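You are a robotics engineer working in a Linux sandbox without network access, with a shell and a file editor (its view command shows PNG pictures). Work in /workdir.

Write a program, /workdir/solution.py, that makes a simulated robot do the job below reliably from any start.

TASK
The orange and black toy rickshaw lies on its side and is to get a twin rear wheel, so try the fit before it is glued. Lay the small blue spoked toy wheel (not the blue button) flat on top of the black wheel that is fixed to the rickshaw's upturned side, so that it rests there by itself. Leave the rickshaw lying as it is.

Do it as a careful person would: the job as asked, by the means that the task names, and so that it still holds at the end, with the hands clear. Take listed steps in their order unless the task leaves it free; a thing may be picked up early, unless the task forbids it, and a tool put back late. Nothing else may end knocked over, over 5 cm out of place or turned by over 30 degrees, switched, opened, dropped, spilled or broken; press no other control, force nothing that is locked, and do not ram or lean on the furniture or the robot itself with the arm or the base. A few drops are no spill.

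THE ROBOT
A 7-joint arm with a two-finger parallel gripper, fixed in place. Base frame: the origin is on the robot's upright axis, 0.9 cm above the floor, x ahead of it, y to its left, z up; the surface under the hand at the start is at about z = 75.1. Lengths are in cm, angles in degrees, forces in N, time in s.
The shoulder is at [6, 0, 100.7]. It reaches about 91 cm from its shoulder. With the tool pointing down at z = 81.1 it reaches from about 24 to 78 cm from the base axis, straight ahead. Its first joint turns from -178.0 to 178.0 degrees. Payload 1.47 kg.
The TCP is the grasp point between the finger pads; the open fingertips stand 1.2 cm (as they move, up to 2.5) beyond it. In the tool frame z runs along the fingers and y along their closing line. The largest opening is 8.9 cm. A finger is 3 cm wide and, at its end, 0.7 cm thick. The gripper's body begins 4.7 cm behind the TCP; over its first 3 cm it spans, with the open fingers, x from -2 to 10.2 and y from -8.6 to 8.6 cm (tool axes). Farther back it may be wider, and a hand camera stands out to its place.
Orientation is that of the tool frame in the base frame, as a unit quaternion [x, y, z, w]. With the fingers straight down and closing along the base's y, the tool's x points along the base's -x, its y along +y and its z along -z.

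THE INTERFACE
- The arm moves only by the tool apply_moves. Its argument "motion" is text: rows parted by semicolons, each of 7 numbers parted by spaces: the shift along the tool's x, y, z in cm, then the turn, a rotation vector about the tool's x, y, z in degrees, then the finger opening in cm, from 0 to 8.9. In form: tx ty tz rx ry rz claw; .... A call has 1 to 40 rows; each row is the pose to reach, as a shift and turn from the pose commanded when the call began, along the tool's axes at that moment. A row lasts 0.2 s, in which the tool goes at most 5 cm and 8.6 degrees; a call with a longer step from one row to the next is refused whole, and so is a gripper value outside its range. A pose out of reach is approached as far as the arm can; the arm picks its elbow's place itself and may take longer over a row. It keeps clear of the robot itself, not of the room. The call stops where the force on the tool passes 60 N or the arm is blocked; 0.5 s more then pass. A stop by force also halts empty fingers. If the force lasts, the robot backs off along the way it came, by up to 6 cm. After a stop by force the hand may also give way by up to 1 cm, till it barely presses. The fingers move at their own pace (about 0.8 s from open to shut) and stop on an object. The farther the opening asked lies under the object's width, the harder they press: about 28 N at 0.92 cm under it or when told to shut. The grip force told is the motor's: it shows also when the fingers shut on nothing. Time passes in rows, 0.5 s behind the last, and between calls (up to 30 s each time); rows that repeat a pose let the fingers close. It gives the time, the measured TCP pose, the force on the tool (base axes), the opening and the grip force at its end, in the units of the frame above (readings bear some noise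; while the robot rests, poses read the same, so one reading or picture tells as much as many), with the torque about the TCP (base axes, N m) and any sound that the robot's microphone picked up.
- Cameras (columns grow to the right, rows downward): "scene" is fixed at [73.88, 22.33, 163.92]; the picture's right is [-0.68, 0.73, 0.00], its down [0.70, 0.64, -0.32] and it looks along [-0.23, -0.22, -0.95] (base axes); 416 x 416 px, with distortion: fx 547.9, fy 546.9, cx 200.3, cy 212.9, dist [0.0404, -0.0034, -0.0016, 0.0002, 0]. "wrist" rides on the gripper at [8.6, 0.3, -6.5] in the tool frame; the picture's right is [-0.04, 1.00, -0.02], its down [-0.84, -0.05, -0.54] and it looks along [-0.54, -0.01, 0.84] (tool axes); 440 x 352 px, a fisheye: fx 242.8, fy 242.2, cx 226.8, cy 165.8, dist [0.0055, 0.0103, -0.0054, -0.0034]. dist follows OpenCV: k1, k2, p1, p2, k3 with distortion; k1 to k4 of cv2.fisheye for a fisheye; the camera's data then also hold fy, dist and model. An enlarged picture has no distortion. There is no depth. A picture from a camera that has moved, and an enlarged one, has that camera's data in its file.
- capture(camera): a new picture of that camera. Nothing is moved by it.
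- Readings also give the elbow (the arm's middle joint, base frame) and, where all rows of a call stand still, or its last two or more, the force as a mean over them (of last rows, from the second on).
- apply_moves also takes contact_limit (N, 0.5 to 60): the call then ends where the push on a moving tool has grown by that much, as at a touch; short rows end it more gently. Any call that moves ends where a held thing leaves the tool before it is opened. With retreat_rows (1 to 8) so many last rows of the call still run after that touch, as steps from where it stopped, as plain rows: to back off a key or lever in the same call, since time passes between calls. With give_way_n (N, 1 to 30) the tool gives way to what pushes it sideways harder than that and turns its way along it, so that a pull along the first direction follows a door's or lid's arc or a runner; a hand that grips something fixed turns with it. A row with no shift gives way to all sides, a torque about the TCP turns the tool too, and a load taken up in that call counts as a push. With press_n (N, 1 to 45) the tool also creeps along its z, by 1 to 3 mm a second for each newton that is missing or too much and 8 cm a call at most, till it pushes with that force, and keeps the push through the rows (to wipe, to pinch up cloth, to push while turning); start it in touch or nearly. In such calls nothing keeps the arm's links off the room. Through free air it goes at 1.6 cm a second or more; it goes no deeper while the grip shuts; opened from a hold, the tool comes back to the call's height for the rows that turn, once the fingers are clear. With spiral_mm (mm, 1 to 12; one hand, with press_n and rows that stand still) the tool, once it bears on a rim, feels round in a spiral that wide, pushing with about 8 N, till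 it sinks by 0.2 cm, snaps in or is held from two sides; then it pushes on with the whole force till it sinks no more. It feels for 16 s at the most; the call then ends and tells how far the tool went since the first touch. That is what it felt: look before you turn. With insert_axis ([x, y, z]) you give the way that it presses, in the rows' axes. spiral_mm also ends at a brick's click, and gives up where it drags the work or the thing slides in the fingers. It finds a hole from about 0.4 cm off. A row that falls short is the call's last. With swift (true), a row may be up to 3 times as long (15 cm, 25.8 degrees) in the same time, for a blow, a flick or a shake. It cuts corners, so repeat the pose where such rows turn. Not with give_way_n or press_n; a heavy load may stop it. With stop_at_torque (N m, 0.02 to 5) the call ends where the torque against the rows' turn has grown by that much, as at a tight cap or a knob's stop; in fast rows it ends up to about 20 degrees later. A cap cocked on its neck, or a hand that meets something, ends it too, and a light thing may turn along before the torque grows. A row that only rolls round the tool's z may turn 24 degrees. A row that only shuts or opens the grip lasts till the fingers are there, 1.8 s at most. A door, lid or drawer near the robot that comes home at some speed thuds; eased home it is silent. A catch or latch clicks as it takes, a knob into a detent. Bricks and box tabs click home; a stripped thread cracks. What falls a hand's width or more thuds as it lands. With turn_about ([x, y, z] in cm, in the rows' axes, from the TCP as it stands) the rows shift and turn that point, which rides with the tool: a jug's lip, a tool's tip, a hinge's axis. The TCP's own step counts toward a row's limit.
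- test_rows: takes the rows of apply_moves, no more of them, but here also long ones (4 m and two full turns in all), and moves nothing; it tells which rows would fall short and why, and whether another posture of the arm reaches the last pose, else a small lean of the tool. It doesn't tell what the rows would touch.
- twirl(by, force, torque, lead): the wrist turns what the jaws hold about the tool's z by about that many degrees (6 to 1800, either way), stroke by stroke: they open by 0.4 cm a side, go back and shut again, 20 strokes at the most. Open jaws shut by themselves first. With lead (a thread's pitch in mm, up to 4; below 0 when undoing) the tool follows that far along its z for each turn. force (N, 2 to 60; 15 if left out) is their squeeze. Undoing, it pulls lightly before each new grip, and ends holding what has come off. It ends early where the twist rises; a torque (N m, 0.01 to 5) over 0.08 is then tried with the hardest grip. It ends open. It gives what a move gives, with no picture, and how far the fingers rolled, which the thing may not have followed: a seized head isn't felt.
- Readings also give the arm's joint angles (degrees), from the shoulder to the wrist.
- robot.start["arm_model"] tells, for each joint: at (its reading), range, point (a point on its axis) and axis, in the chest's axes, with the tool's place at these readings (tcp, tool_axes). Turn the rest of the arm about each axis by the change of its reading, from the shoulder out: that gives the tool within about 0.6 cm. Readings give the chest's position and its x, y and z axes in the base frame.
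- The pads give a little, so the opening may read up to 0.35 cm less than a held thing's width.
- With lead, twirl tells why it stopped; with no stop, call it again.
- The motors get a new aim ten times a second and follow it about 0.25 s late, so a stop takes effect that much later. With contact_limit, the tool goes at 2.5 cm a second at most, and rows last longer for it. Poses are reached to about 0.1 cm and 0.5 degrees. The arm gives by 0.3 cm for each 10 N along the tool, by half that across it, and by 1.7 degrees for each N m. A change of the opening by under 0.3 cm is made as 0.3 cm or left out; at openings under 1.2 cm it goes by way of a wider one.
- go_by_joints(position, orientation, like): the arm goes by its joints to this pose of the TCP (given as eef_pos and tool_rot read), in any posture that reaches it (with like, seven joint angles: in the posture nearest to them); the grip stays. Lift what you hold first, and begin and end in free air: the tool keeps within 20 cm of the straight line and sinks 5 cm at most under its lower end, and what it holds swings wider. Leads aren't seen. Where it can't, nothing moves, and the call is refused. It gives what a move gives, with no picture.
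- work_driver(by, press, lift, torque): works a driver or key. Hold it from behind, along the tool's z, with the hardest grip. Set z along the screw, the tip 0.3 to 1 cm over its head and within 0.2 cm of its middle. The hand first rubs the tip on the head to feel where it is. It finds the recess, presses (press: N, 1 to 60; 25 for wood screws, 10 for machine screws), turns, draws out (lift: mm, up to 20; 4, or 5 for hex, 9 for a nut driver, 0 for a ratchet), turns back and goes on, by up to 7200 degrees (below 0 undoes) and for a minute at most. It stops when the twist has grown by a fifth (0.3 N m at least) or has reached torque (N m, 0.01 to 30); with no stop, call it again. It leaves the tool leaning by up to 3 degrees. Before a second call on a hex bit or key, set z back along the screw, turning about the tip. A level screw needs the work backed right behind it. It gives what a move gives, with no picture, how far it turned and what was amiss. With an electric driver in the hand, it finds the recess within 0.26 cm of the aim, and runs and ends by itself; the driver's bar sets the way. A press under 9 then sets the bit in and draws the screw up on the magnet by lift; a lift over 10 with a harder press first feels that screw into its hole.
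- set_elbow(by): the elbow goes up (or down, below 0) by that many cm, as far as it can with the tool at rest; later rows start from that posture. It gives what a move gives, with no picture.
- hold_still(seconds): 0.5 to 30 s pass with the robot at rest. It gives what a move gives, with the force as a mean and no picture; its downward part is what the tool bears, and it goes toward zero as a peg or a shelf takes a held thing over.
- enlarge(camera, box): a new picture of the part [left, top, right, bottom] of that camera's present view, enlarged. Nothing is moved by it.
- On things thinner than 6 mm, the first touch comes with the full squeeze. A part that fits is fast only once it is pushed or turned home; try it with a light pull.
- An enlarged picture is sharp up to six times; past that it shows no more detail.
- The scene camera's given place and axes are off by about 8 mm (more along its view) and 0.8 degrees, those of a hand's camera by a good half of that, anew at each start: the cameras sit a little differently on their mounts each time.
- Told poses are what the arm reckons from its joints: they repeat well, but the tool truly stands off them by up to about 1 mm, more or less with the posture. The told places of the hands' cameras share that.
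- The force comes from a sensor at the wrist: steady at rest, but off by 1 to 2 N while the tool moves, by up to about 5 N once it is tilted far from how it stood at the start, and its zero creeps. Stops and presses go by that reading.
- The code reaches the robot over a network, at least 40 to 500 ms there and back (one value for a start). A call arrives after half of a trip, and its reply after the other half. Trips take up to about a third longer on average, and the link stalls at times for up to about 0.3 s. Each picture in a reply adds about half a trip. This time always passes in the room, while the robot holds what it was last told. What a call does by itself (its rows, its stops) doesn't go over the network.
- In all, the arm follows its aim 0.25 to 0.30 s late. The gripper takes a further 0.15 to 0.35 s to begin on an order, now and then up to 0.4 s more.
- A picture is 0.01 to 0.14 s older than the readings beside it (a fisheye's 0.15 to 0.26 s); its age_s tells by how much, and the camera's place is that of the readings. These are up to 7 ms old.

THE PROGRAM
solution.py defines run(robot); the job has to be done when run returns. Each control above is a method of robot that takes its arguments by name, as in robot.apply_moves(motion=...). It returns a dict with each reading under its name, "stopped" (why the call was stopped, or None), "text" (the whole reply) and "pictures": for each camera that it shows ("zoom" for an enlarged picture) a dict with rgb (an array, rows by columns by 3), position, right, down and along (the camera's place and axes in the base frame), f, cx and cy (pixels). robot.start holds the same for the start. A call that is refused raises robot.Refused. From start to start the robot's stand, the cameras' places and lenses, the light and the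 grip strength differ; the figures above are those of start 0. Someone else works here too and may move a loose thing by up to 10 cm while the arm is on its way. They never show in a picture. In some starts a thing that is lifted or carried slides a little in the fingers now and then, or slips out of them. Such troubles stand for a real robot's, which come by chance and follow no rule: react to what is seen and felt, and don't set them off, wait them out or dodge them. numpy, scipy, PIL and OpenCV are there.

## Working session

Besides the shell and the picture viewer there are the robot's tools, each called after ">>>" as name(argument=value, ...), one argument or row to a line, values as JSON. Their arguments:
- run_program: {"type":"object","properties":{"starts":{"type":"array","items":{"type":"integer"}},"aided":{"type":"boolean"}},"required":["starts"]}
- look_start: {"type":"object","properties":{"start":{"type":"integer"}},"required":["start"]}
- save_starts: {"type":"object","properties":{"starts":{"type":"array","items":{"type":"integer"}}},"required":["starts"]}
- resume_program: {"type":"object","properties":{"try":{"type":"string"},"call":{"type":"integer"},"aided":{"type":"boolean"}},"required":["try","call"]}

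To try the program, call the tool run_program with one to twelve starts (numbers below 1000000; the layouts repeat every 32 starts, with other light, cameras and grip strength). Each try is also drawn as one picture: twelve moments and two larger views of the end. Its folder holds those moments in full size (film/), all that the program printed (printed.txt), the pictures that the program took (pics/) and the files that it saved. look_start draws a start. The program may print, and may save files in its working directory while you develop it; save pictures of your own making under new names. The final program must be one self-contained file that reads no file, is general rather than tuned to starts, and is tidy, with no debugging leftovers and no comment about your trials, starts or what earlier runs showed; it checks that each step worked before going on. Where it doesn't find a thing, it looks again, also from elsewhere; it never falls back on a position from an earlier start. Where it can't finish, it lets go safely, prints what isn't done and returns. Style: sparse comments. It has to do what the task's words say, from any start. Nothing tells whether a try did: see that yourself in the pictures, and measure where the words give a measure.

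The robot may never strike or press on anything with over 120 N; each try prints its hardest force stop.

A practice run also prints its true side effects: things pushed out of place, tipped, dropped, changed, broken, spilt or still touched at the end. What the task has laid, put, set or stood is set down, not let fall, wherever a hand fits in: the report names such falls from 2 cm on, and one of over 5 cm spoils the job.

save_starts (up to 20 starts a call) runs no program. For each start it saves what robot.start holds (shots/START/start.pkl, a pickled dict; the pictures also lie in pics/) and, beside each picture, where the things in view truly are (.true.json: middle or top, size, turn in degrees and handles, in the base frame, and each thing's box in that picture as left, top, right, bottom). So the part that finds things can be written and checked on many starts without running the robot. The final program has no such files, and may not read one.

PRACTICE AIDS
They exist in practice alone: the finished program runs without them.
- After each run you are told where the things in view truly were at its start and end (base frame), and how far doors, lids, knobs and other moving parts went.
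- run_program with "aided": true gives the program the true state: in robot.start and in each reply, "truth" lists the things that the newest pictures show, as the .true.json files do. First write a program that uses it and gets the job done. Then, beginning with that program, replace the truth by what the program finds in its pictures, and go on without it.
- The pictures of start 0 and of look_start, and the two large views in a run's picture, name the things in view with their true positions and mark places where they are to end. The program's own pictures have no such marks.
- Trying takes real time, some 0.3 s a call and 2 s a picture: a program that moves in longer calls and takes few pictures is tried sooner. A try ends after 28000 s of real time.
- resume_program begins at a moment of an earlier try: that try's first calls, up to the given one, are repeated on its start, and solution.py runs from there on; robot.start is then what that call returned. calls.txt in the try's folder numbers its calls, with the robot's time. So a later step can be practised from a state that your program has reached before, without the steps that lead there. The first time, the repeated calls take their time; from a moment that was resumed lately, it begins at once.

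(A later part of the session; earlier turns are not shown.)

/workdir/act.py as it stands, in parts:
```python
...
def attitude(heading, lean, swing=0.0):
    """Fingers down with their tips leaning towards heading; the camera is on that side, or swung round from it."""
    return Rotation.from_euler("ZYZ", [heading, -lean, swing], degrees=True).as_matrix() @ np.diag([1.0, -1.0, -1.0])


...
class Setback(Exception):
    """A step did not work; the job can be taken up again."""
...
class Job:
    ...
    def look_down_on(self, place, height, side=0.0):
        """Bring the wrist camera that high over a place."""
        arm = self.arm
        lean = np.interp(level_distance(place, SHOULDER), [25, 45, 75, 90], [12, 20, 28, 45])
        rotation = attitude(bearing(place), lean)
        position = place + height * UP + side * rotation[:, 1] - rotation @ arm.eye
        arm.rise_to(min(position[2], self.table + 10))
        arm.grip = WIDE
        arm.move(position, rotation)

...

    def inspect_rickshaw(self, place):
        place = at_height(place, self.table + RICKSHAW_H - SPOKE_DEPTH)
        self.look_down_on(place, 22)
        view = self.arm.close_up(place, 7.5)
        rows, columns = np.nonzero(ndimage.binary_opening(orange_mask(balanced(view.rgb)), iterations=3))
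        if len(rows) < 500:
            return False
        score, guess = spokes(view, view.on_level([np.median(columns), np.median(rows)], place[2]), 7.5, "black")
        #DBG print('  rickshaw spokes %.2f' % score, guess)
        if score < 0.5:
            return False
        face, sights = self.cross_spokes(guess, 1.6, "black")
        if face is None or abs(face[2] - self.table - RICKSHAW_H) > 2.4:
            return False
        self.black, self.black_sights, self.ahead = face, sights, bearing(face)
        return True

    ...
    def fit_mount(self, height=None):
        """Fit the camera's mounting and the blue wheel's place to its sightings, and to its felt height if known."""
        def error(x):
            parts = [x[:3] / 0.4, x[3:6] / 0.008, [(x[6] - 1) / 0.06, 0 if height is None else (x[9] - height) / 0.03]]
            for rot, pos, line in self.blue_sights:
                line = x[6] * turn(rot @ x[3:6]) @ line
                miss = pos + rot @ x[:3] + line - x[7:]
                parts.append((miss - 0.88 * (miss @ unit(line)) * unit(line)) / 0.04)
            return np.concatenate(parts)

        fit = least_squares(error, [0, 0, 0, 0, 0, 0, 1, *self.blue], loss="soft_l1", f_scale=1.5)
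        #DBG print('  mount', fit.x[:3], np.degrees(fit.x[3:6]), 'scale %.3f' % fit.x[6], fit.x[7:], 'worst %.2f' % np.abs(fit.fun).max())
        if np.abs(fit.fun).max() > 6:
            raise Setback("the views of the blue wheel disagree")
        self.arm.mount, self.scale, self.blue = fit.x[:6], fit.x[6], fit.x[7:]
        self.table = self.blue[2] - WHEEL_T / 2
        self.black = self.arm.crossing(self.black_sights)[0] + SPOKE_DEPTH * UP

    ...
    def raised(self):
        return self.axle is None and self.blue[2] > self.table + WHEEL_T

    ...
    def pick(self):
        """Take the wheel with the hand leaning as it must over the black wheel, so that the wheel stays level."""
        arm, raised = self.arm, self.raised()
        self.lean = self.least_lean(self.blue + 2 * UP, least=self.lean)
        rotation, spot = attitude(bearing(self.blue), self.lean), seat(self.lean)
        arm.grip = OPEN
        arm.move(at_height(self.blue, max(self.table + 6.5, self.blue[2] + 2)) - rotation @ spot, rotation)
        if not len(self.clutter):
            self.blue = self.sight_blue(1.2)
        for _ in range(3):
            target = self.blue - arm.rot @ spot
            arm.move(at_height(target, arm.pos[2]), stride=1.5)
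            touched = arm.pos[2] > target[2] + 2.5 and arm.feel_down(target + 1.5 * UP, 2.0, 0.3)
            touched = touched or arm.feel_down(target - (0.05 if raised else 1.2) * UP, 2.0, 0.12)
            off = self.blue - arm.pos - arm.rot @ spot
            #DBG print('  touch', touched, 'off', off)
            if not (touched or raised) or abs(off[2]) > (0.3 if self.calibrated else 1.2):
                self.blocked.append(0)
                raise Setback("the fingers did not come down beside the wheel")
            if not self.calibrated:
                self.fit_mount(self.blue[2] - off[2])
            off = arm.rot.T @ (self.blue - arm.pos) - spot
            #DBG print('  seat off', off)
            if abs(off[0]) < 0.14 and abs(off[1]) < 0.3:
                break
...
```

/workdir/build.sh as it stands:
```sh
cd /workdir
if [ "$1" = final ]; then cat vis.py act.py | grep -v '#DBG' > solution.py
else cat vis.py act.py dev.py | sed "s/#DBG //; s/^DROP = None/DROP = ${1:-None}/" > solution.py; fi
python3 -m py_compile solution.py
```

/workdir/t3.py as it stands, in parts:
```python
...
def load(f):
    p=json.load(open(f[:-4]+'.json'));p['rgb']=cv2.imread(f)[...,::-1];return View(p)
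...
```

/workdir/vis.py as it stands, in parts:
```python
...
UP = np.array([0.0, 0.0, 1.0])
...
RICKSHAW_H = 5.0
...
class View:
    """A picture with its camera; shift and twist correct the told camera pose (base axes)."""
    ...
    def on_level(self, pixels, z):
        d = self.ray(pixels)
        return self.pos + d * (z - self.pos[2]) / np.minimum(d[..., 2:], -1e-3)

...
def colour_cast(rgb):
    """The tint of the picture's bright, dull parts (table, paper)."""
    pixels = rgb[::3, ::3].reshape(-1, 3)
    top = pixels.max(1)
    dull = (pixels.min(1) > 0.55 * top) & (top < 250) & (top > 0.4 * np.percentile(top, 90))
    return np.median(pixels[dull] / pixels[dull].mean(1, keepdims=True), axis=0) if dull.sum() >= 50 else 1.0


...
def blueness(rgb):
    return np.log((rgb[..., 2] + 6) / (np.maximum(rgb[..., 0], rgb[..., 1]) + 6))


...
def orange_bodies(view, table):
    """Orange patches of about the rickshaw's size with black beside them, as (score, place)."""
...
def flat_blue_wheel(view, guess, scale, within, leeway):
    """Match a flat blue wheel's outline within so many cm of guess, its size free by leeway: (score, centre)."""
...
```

View /workdir/pics/m.png

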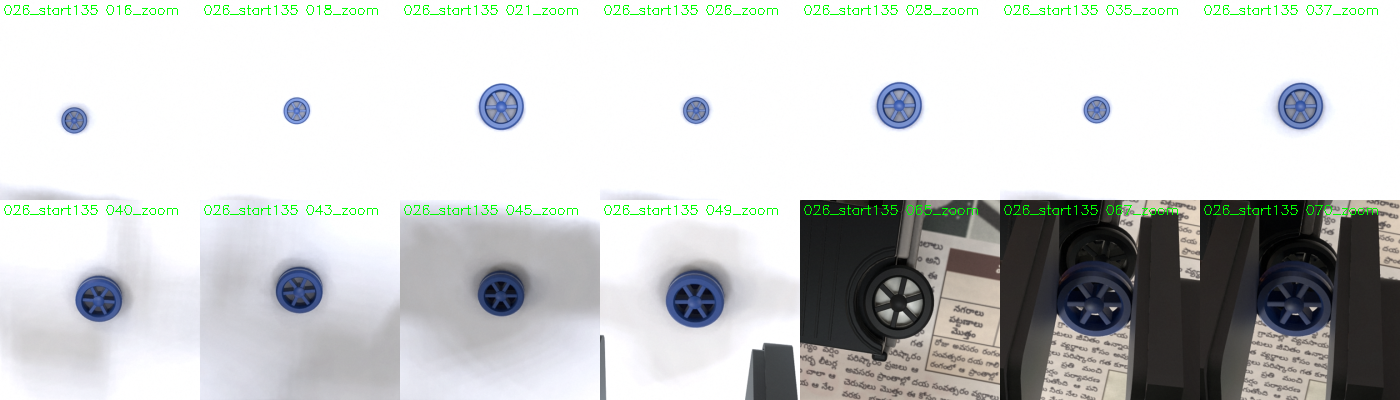

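>>> run_program(
  starts=[128,135],
  aided=true,
)

```text
start 128: the program ran to its end; ended at 407 s after 215 calls; force stops 0; side effects: none; picture: runs/027_start128/film.png
truly, at the start (base frame, cm): toy wheel middle [51.8, 8.9, 75.4], turned -84.0 degrees; toy wheel middle [82.0, 10.0, 79.9], turned -74.0 degrees; glue gun trigger middle [69.2, -19.5, 77.2], slid to -0.0 (shut 0.0, open 1.4); glue gun middle [70.6, -17.7, 77.3], turned 14.0 degrees; toy wheel middle [75.3, 0.7, 75.4], turned -84.0 degrees; red paint jar middle [76.6, -9.9, 77.0], turned -112.0 degrees; yellow paint jar middle [76.2, -13.1, 77.0], turned -144.0 degrees; toy wheel middle [76.3, 2.4, 75.4], turned -59.0 degrees; toy wheel middle [77.6, 0.8, 75.4], turned -34.0 degrees; orange paint jar middle [79.9, -9.0, 77.0], turned -119.0 degrees; glue gun stand middle [77.1, -18.9, 78.1], turned to 0.0 degrees (shut 0.0, open 80.0); blue paint jar middle [79.3, -12.2, 77.0], turned -154.0 degrees; green paint jar middle [82.3, -11.1, 77.0], turned -146.0 degrees; yellow paint jar cap middle [83.7, -8.1, 75.8], turned -84.0 degrees; clay saucer middle [79.4, -20.7, 75.8], turned -84.0 degrees; newspaper middle [80.9, 10.5, 75.2], its own corners [[67.5, 26.5, 77.4], [67.9, -7.4, 75.8], [95.3, -6.4, 75.1], [93.9, 28.5, 75.6]], 100% lying open
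truly, at the end (base frame, cm): toy wheel middle [51.8, 8.9, 75.4], turned -84.0 degrees; toy wheel middle [82.0, 10.0, 79.9], turned -74.0 degrees; toy wheel middle [75.3, 0.7, 75.4], turned -84.0 degrees; toy wheel middle [76.3, 2.4, 75.4], turned -59.0 degrees; toy wheel middle [77.6, 0.8, 75.4], turned -34.0 degrees; newspaper middle [80.9, 10.5, 75.2], its own corners [[67.5, 26.5, 77.4], [67.9, -7.4, 75.8], [95.3, -6.4, 75.1], [93.9, 28.5, 75.6]], 100% lying open; red paint jar middle [76.6, -9.9, 77.0], turned -112.0 degrees; toy rickshaw middle [85.1, 12.7, 77.6], turned 4.0 degrees; sponge middle [52.6, 41.5, 76.8]; yellow paint jar middle [76.2, -13.1, 77.0], turned -144.0 degrees; glue gun trigger middle [69.2, -19.5, 77.2], slid to -0.0 (shut 0.0, open 1.4); orange paint jar middle [79.9, -9.0, 77.0], turned -119.0 degrees; glue gun middle [70.6, -17.7, 77.3], turned 14.0 degrees; blue paint jar middle [79.3, -12.2, 77.0], turned -154.0 degrees; green paint jar middle [82.3, -11.1, 77.0], turned -146.0 degrees; yellow paint jar cap middle [83.7, -8.1, 75.8], turned -84.0 degrees
truly, parts that move: glue gun trigger slides from 0 (shut) to 14 (open) mm: -0 at the start, -0 to -0 on the way, -0 at the end; glue gun stand turns from 0 (shut) to 80 (open) degrees: 0 at the start, 0 to 0 on the way, 0 at the end
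Trying again: the fingers did not come down beside the wheel.
Trying again: the fingers did not come down beside the wheel.
Trying again: the fingers did not come down beside the wheel.
Trying again: the fingers did not come down beside the wheel.
Trying again: the fingers did not come down beside the wheel.
Trying again: the fingers did not come down beside the wheel.
Trying again: the fingers did not come down beside the wheel.
Trying again: the fingers did not come down beside the wheel.
Trying again: the fingers did not come down beside the wheel.
Trying again: the fingers did not come down beside the wheel.
Not done: the blue wheel is not laid on the black wheel (too many tries failed).

start 135: the program ran to its end; ended at 91 s after 68 calls; force stops 0; side effects: none; picture: runs/027_start135/film.png
truly, at the start (base frame, cm): toy wheel middle [15.6, -43.0, 75.6], turned -174.0 degrees; toy wheel middle [16.5, -73.3, 80.1], turned -164.0 degrees; sponge middle [54.2, -38.1, 76.9]; wooden plaque middle [54.8, -50.7, 75.9], turned 179.0 degrees; mixing cup middle [45.0, -65.4, 77.0], turned -117.0 degrees
truly, at the end (base frame, cm): toy wheel middle [16.4, -73.4, 80.6], turned -179.0 degrees; toy wheel middle [16.5, -73.3, 80.1], turned -164.0 degrees; toy wheel middle [8.9, -67.5, 75.6], turned -149.0 degrees; toy rickshaw middle [19.2, -76.3, 77.8], turned -87.0 degrees; toy wheel middle [7.4, -68.8, 75.6], turned -124.0 degrees; toy wheel middle [7.2, -66.5, 75.6], turned -174.0 degrees; newspaper middle [17.0, -72.1, 75.4], its own corners [[33.1, -58.8, 77.6], [-0.9, -59.0, 75.9], [0.0, -86.5, 75.3], [34.9, -85.3, 75.7]], 100% lying open; orange paint jar middle [-2.5, -71.0, 77.2], turned 151.0 degrees; red paint jar middle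 [-3.4, -67.7, 77.2], turned 158.0 degrees; yellow paint jar cap middle [-1.6, -74.9, 76.0], turned -174.0 degrees; green paint jar middle [-4.6, -73.4, 77.2], turned 124.0 degrees; blue paint jar middle [-5.7, -70.5, 77.2], turned 116.0 degrees; orange paint jar cap middle [-3.1, -77.6, 75.9], turned -174.0 degrees; yellow paint jar middle [-6.6, -67.3, 77.2], turned 126.0 degrees; blue paint jar cap middle [-3.9, -80.8, 75.9], turned -174.0 degrees; green paint jar cap middle [-6.0, -78.4, 75.9], turned -174.0 degrees
truly, parts that move: glue gun trigger slides from 0 (shut) to 14 (open) mm: -0 at the start, -0 to -0 on the way, -0 at the end; glue gun stand turns from 0 (shut) to 80 (open) degrees: 0 at the start, 0 to 0 on the way, 0 at the end
Trying again: the blue wheel is no longer where it was seen.
  result [0.02 0.01 0.05] alike 1.00 [0. 0. 0.]
Done: the blue wheel rests on the rickshaw's black wheel.
```

```bash
cd /workdir && grep -B6 "did not come" runs/027_start128/log.txt | grep -v "^  T" | cut -c1-150 | head -24; echo; grep "^  blue\|^Try\|inspect" runs/027_start135/log.txt | cut -c1-80
```

```text
  blue 0.88 [51.81  8.95 76.62]
apply 42.8 [52.21, 9.08, 85.42] F [0.4, 0.2, 0.1] w 2.72 0.1  
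apply 47.5 [52.26, 9.09, 80.65] F [0.3, 0.2, -0.1] w 2.72 0.1  
apply 53.5 [52.15, 9.04, 77.93] F [0.7, 0.1, 0.2] w 2.72 0.0 stopped in row 25: the force on the tool changed by as much as was ask 
apply 55.1 [52.13, 9.04, 77.93] F [0.6, 0.1, 0.3] w 2.72 0.2 stopped in row 3: the force on the tool changed by as much as was aske 
  touch True off [ 0.05 -0.01  1.21]
Trying again: the fingers did not come down beside the wheel.
--
  blue 0.87 [52.    9.   77.14]
apply 82.0 [52.16, 9.06, 85.44] F [0.0, 0.1, -0.1] w 2.69 0.0  
apply 86.7 [52.18, 9.01, 80.65] F [0.1, 0.1, -0.1] w 2.69 0.1  
apply 92.8 [52.2, 9.0, 77.94] F [0.3, 0.2, 0.2] w 2.69 0.1 stopped in row 25: the force on the tool changed by as much as was ask 
apply 94.3 [52.18, 9.0, 77.94] F [0.0, 0.1, 0.3] w 2.69 0.1 stopped in row 3: the force on the tool changed by as much as was aske 
  touch True off [-0.    0.02  1.21]
Trying again: the fingers did not come down beside the wheel.
--
  blue 0.88 [51.84  8.94 76.69]
apply 122.2 [52.23, 8.99, 85.4] F [0.1, 0.3, 0.2] w 2.72 0.0  
apply 126.8 [52.2, 9.02, 80.62] F [-0.2, 0.5, 0.0] w 2.72 0.2  
apply 132.8 [52.16, 9.06, 77.96] F [-0.1, 0.5, 0.2] w 2.72 0.0  
  touch False off [ 0.05 -0.04  1.2 ]
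Trying again: the fingers did not come down beside the wheel.
--
  blue 0.87 [52.01  8.98 77.09]

  inspect blue 0.90 spokes 0.87 [ 15.67 -43.03  76.08]
  inspect blue 0.86 spokes 0.87 [ 15.68 -43.    76.15]
  blue 0.00 [ 15.67 -43.04  75.97]
Trying again: the blue wheel is no longer where it was seen.
  inspect blue 0.90 spokes 0.88 [ 15.69 -42.91  76.04]
  blue 0.60 [ 15.65 -43.02  75.96]
  blue 0.90 [ 15.81 -42.96  76.15]
  blue 0.90 [ 15.44 -43.28  76.12]
  blue 0.89 [ 15.77 -43.25  76.12]
  blue 0.90 [ 15.56 -43.07  75.75]
```

```bash
cd /workdir && python3 - <<'E'
import glob,re,json,cv2,numpy as np
import vis
D={k:[] for k in ('first off z','face-76','worst','blue','hub','last','rick','spokes','miss')}
for f in sorted(glob.glob('runs/0[12]*/log.txt')+glob.glob('runs/00[6-9]*/log.txt')):
    L=open(f).read(); n=f[5:16]
    def add(k,pat,fn=float,first=False):
        for m in re.findall(pat,L)[:1 if first else None]: D[k].append(round(fn(m),2))
    add('first off z',r'  touch \w+ off \[(.*?)\]',lambda m:float(m.split()[2]),True)
    add('face-76',r'  face \[(.*?)\]',lambda m:float(m.split()[2])-76,True)
    add('worst',r'worst (\S+)'); add('blue',r'\n  blue (\S+)'); add('hub',r'  hub (\S+)'); add('last',r'last spokes (\S+)')
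    add('rick',r'rickshaw spokes (\S+)'); add('spokes',r'\n  spokes (\S+)'); add('miss',r'miss (\S+)')
for k,v in D.items(): v=sorted(v); print(k,len(v),v[:7],'med',np.median(v),v[-5:])
def V(f):
    j=json.load(open(f[:-4]+'.json')); j['rgb']=cv2.imread(f)[...,::-1]; return vis.View(j)
for n in ('021','028','037','040'):
    v=V(f'runs/026_start135/pics/{n}_zoom.png'); p=v.rgb[::3,::3].reshape(-1,3); top=p.max(1)
    print(n,'cast',np.round(vis.colour_cast(v.rgb),2),'unsaturated share %.2f'%np.mean(top<250))
E
```

```text
Traceback (most recent call last):
  File "<stdin>", line 10, in <module>
  File "<stdin>", line 7, in add
ValueError: could not convert string to float: '[51.55'
```

```bash
cd /workdir && cat > marg.py <<'E'
import glob,re,sys,numpy as np
D={k:[] for k in ('first off z','face-76','worst','blue','hub','last','rick','spokes','miss')}
for f in sorted(glob.glob(f'runs/{sys.argv[1]}*/log.txt')):
    L=open(f).read()
    def add(k,pat,fn=float,first=False):
        for m in re.findall(pat,L)[:1 if first else None]:
            try: D[k].append(round(fn(m),2))
            except ValueError: pass
    add('first off z',r'  touch \w+ off \[(.*?)\]',lambda m:float(m.split()[2]),True)
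    add('face-76',r'  face \[(.*?)\]',lambda m:float(m.split()[2])-76,True)
    add('worst',r'worst (\S+)'); add('blue',r'\n  blue (\S+)'); add('hub',r'  hub (\S+)'); add('last',r'last spokes (\S+)')
    add('rick',r'rickshaw spokes (\S+)'); add('spokes',r'\n  spokes (\S+)'); add('miss',r'miss (\S+)')
for k,v in D.items(): v=sorted(v); print(k,len(v),v[:7],'med',np.median(v),v[-5:])
E
python3 marg.py 0; python3 - <<'E'
import json,cv2,numpy as np,vis
def V(f):
    j=json.load(open(f[:-4]+'.json')); j['rgb']=cv2.imread(f)[...,::-1]; return vis.View(j)
for n in ('021','028','037','040'):
    v=V(f'runs/026_start135/pics/{n}_zoom.png'); p=v.rgb[::3,::3].reshape(-1,3); top=p.max(1)
    print(n,'cast',np.round(vis.colour_cast(v.rgb),2),'unsaturated share %.2f'%np.mean(top<250))
E
```

```text
first off z 68 [-0.54, -0.5, -0.49, -0.42, -0.42, -0.41, -0.36] med 0.08499999999999999 [0.45, 0.67, 0.67, 0.87, 1.21]
face-76 51 [3.56, 3.76, 3.81, 3.82, 3.99, 4.08, 4.09] med 4.93 [6.14, 6.17, 6.19, 6.19, 7.0]
worst 144 [0.03, 0.22, 0.28, 0.29, 0.3, 0.31, 0.31] med 0.84 [2.3, 2.38, 3.32, 3.41, 3.9]
blue 498 [0.0, 0.0, 0.02, 0.02, 0.02, 0.02, 0.02] med 0.89 [0.93, 0.93, 0.93, 0.93, 0.93]
hub 244 [0.2, 0.21, 0.37, 0.43, 0.49, 0.5, 0.53] med 0.8 [0.89, 0.89, 0.89, 0.89, 0.91]
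last 104 [-0.0, 0.0, 0.0, 0.0, 0.09, 0.32, 0.36] med 0.86 [0.91, 0.92, 0.92, 0.92, 0.93]
rick 72 [0.64, 0.65, 0.65, 0.66, 0.7, 0.72, 0.73] med 0.83 [0.9, 0.9, 0.91, 0.91, 0.92]
spokes 160 [0.83, 0.84, 0.86, 0.86, 0.86, 0.86, 0.87] med 0.89 [0.93, 0.93, 0.93, 0.94, 0.94]
miss 234 [0.0, 0.0, 0.0, 0.0, 0.0, 0.0, 0.0] med 0.01 [0.05, 0.05, 0.06, 0.06, 0.06]
021 cast [0.78 0.93 1.29] unsaturated share 0.04
028 cast [0.79 0.93 1.28] unsaturated share 0.05
037 cast [0.91 0.96 1.13] unsaturated share 0.05
040 cast [0.99 0.99 1.02] unsaturated share 0.50
```

```bash
cd /workdir && python3 - <<'E'
def rep(f,pairs):
    s=open(f).read()
    for a,b in pairs:
        assert s.count(a)==1,a
        s=s.replace(a,b)
    open(f,'w').write(s)
rep('vis.py',[("if dull.sum() >= 50 else 1.0","if dull.mean() > 0.15 else 1.0")])
rep('act.py',[
("        if face is None or abs(face[2] - self.table - RICKSHAW_H) > 2.4:\n","        if face is None or not self.on_top(face):\n"),
("    def inspect_rickshaw(self, place):\n","""    def on_top(self, face):
        return 0.5 * RICKSHAW_H < face[2] - self.table < 1.8 * RICKSHAW_H

    def inspect_rickshaw(self, place):
"""),
("        if np.abs(fit.fun).max() > 6:","        if np.abs(fit.fun[-3 * len(self.blue_sights):]).max() > 6:"),
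("        arm, raised = self.arm, self.raised()\n","        arm, raised = self.arm, self.raised()\n        leeway = 0.3 if self.calibrated else 2.2\n"),
("(0.05 if raised else 1.2) * UP","(0.05 if raised else leeway + 0.7) * UP"),
("abs(off[2]) > (0.3 if self.calibrated else 1.2):","abs(off[2]) > leeway:"),
("""        arm = self.arm
        eye = attitude(0, self.lean)""","""        arm = self.arm
        if not self.on_top(self.black):
            self.black = None
            raise Setback("that black wheel is not the one on the rickshaw")
        eye = attitude(0, self.lean)"""),
])
E
cat > t17.py <<'E'
import json,glob,cv2,sys,numpy as np
from multiprocessing import Pool
from vis import *
def V(f,g):
    j=json.load(open(f[:-4]+'.json')); j['rgb']=np.clip(cv2.imread(f)[...,::-1]*g,0,255).round(); return View(j)
def one(d):
    fs=sorted(glob.glob(d+'/pics/*_zoom.png'))[3:10]; out=[]; ref=[]
    for f in fs:
        v=V(f,1.0); m=blueness(v.rgb)>0.3
        if m.sum()<300: continue
        r,c=np.nonzero(m); g=v.on_level([np.median(c),np.median(r)],76.2); s,c=flat_blue_wheel(v,g,1,1,0.2)
        if s>0.5: ref.append((f,c))
    for g in (0.55,1.0,1.25):
        out.append(min(flat_blue_wheel(V(f,g),c,1,2.5,0.04)[0] for f,c in ref))
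    sv=sorted(glob.glob(d+'/pics/*_wrist.png'))[1]
    orange=[max([s for s,p in orange_bodies(V(sv,g),76)]+[0]) for g in (0.55,1.0,1.25)]
    return d[-3:],np.round(out,2),np.round(orange,1)
with Pool(4) as p:
    for r in p.map(one,sorted(glob.glob('runs/026_*')+glob.glob('runs/022_*'))): print(*r,end=' | ')
E
python3 t17.py; sh build.sh
```

```text
110 [0.88 0.89 0.89] [0.5 0.5 0.5] | 111 [0.89 0.9  0.9 ] [0.7 0.7 0.5] | 112 [0.9  0.9  0.91] [0.8 0.7 0.5] | 113 [0.89 0.89 0.9 ] [0.6 0.5 0.5] | 114 [0.85 0.86 0.86] [0.6 0.5 0.5] | 115 [0.87 0.88 0.88] [0.6 0.6 0.5] | 116 [0.87 0.87 0.88] [0.5 0.5 0.4] | 117 [0.89 0.89 0.89] [0.6 0.5 0.5] | 118 [0.86 0.87 0.87] [0.5 0.5 0.5] | 119 [0.89 0.9  0.9 ] [0.7 0.7 0.7] | 120 [0.88 0.88 0.88] [0.5 0.5 0.5] | 121 [0.89 0.9  0.9 ] [0.6 0.5 0.5] | 122 [0.89 0.89 0.89] [0.6 0.5 0.5] | 123 [0.9  0.91 0.91] [0.6 0.5 0.5] | 124 [0.87 0.88 0.88] [0.6 0.6 0.6] | 125 [0.88 0.88 0.89] [0.5 0.6 0.5] | 126 [0.9 0.9 0.9] [0.6 0.6 0.6] | 127 [0.88 0.89 0.89] [0.6 0.5 0.5] | 128 [0.87 0.88 0.88] [0.5 0.5 0.5] | 129 [0.89 0.9  0.9 ] [0.5 0.5 0.5] | 130 [0.87 0.88 0.88] [0.6 0.5 0.5] | 131 [0.87 0.88 0.88] [0.5 0.4 0.6] | 135 [0.9 0.9 0.9] [0.5 0.5 0.5] | 137 [0.88 0.88 0.88] [0.7 0.7 0.5] | 
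```

>>> run_program(
  starts=[128,135],
  aided=true,
)

```text
start 128: the program ran to its end; ended at 109 s after 60 calls; force stops 0; side effects: none; picture: runs/028_start128/film.png
truly, at the start (base frame, cm): toy wheel middle [51.8, 8.9, 75.4], turned -84.0 degrees; toy wheel middle [82.0, 10.0, 79.9], turned -74.0 degrees; glue gun trigger middle [69.2, -19.5, 77.2], slid to -0.0 (shut 0.0, open 1.4); glue gun middle [70.6, -17.7, 77.3], turned 14.0 degrees; toy wheel middle [75.3, 0.7, 75.4], turned -84.0 degrees; red paint jar middle [76.6, -9.9, 77.0], turned -112.0 degrees; yellow paint jar middle [76.2, -13.1, 77.0], turned -144.0 degrees; toy wheel middle [76.3, 2.4, 75.4], turned -59.0 degrees; toy wheel middle [77.6, 0.8, 75.4], turned -34.0 degrees; orange paint jar middle [79.9, -9.0, 77.0], turned -119.0 degrees; glue gun stand middle [77.1, -18.9, 78.1], turned to 0.0 degrees (shut 0.0, open 80.0); blue paint jar middle [79.3, -12.2, 77.0], turned -154.0 degrees; green paint jar middle [82.3, -11.1, 77.0], turned -146.0 degrees; yellow paint jar cap middle [83.7, -8.1, 75.8], turned -84.0 degrees; clay saucer middle [79.4, -20.7, 75.8], turned -84.0 degrees; newspaper middle [80.9, 10.5, 75.2], its own corners [[67.5, 26.5, 77.4], [67.9, -7.4, 75.8], [95.3, -6.4, 75.1], [93.9, 28.5, 75.6]], 100% lying open
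truly, at the end (base frame, cm): toy wheel middle [82.2, 10.0, 80.4], turned -89.0 degrees; toy wheel middle [82.1, 10.0, 79.9], turned -74.0 degrees; toy wheel middle [76.3, 2.4, 75.4], turned -59.0 degrees; toy wheel middle [77.6, 0.8, 75.4], turned -34.0 degrees; toy rickshaw middle [85.1, 12.7, 77.6], turned 4.0 degrees; toy wheel middle [75.3, 0.7, 75.4], turned -84.0 degrees; newspaper middle [80.9, 10.5, 75.2], its own corners [[67.5, 26.5, 77.4], [67.9, -7.4, 75.8], [95.3, -6.4, 75.1], [93.9, 28.5, 75.6]], 100% lying open; orange paint jar middle [79.9, -9.0, 77.0], turned -119.0 degrees; red paint jar middle [76.6, -9.9, 77.0], turned -112.0 degrees; yellow paint jar cap middle [83.7, -8.1, 75.8], turned -84.0 degrees; green paint jar middle [82.3, -11.1, 77.0], turned -146.0 degrees; blue paint jar middle [79.3, -12.2, 77.0], turned -154.0 degrees; orange paint jar cap middle [86.5, -9.5, 75.8], turned -84.0 degrees; yellow paint jar middle [76.2, -13.1, 77.0], turned -144.0 degrees; blue paint jar cap middle [89.7, -10.3, 75.8], turned -84.0 degrees; green paint jar cap middle [87.3, -12.5, 75.8], turned -84.0 degrees
truly, parts that move: glue gun trigger slides from 0 (shut) to 14 (open) mm: -0 at the start, -0 to -0 on the way, -0 at the end; glue gun stand turns from 0 (shut) to 80 (open) degrees: 0 at the start, 0 to 0 on the way, 0 at the end
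  result [ 0.14 -0.03  0.04] alike 1.00 [0. 0. 0.]
Done: the blue wheel rests on the rickshaw's black wheel.

start 135: the program ran to its end; ended at 85 s after 61 calls; force stops 0; side effects: none; picture: runs/028_start135/film.png
truly, at the start (base frame, cm): toy wheel middle [15.6, -43.0, 75.6], turned -174.0 degrees; toy wheel middle [16.5, -73.3, 80.1], turned -164.0 degrees; sponge middle [54.2, -38.1, 76.9]; wooden plaque middle [54.8, -50.7, 75.9], turned 179.0 degrees; mixing cup middle [45.0, -65.4, 77.0], turned -117.0 degrees
truly, at the end (base frame, cm): toy wheel middle [16.4, -73.4, 80.6], turned -180.0 degrees; toy wheel middle [16.5, -73.3, 80.1], turned -164.0 degrees; toy wheel middle [8.9, -67.5, 75.6], turned -149.0 degrees; toy rickshaw middle [19.2, -76.3, 77.8], turned -86.0 degrees; toy wheel middle [7.4, -68.8, 75.6], turned -124.0 degrees; toy wheel middle [7.2, -66.5, 75.6], turned -174.0 degrees; newspaper middle [17.0, -72.1, 75.4], its own corners [[33.1, -58.8, 77.6], [-0.9, -59.0, 75.9], [0.0, -86.5, 75.3], [34.9, -85.3, 75.7]], 100% lying open; orange paint jar middle [-2.5, -71.0, 77.2], turned 151.0 degrees; red paint jar middle [-3.4, -67.7, 77.2], turned 158.0 degrees; yellow paint jar cap middle [-1.6, -74.9, 76.0], turned -174.0 degrees; green paint jar middle [-4.6, -73.4, 77.2], turned 124.0 degrees; blue paint jar middle [-5.7, -70.5, 77.2], turned 116.0 degrees; orange paint jar cap middle [-3.1, -77.6, 75.9], turned -174.0 degrees; yellow paint jar middle [-6.6, -67.3, 77.2], turned 126.0 degrees; blue paint jar cap middle [-3.9, -80.8, 75.9], turned -174.0 degrees; green paint jar cap middle [-6.0, -78.4, 75.9], turned -174.0 degrees
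truly, parts that move: glue gun trigger slides from 0 (shut) to 14 (open) mm: -0 at the start, -0 to -0 on the way, -0 at the end; glue gun stand turns from 0 (shut) to 80 (open) degrees: 0 at the start, 0 to 0 on the way, 0 at the end
  result [0.01 0.01 0.12] alike 1.00 [0.05 0.   0.  ]
Done: the blue wheel rests on the rickshaw's black wheel.
```

```bash
cd /workdir && grep -h "^  blue\|^  mount\|^  touch\|^  seat" runs/028_start128/log.txt | cut -c1-110 | tail -4;  grep -h "^  blue" runs/028_start135/log.txt | cut -c1-12 | tr '\n' ' '
```

```text
  blue 0.88 [51.84  8.94 76.64]
  touch True off [-0.02 -0.    1.21]
  mount [-0.51  0.14  1.37] [-0.1  -0.02  0.13] scale 1.013 [51.81  8.93 75.34] worst 3.42
  seat off [-0.01  0.   -0.01]
  blue 0.92    blue 0.90    blue 0.90    blue 0.90    blue 0.89  
```

```bash
cd /workdir && sh build.sh final; grep -c "DBG\|_Spy\|Off-centre\|likeness\|truth\|open(" solution.py; wc -l solution.py; awk 'length>120' solution.py; md5sum solution.py
```

```text
0
856 solution.py
22553dbf2d36aabe9c711edb1cbf3bba  solution.py
```

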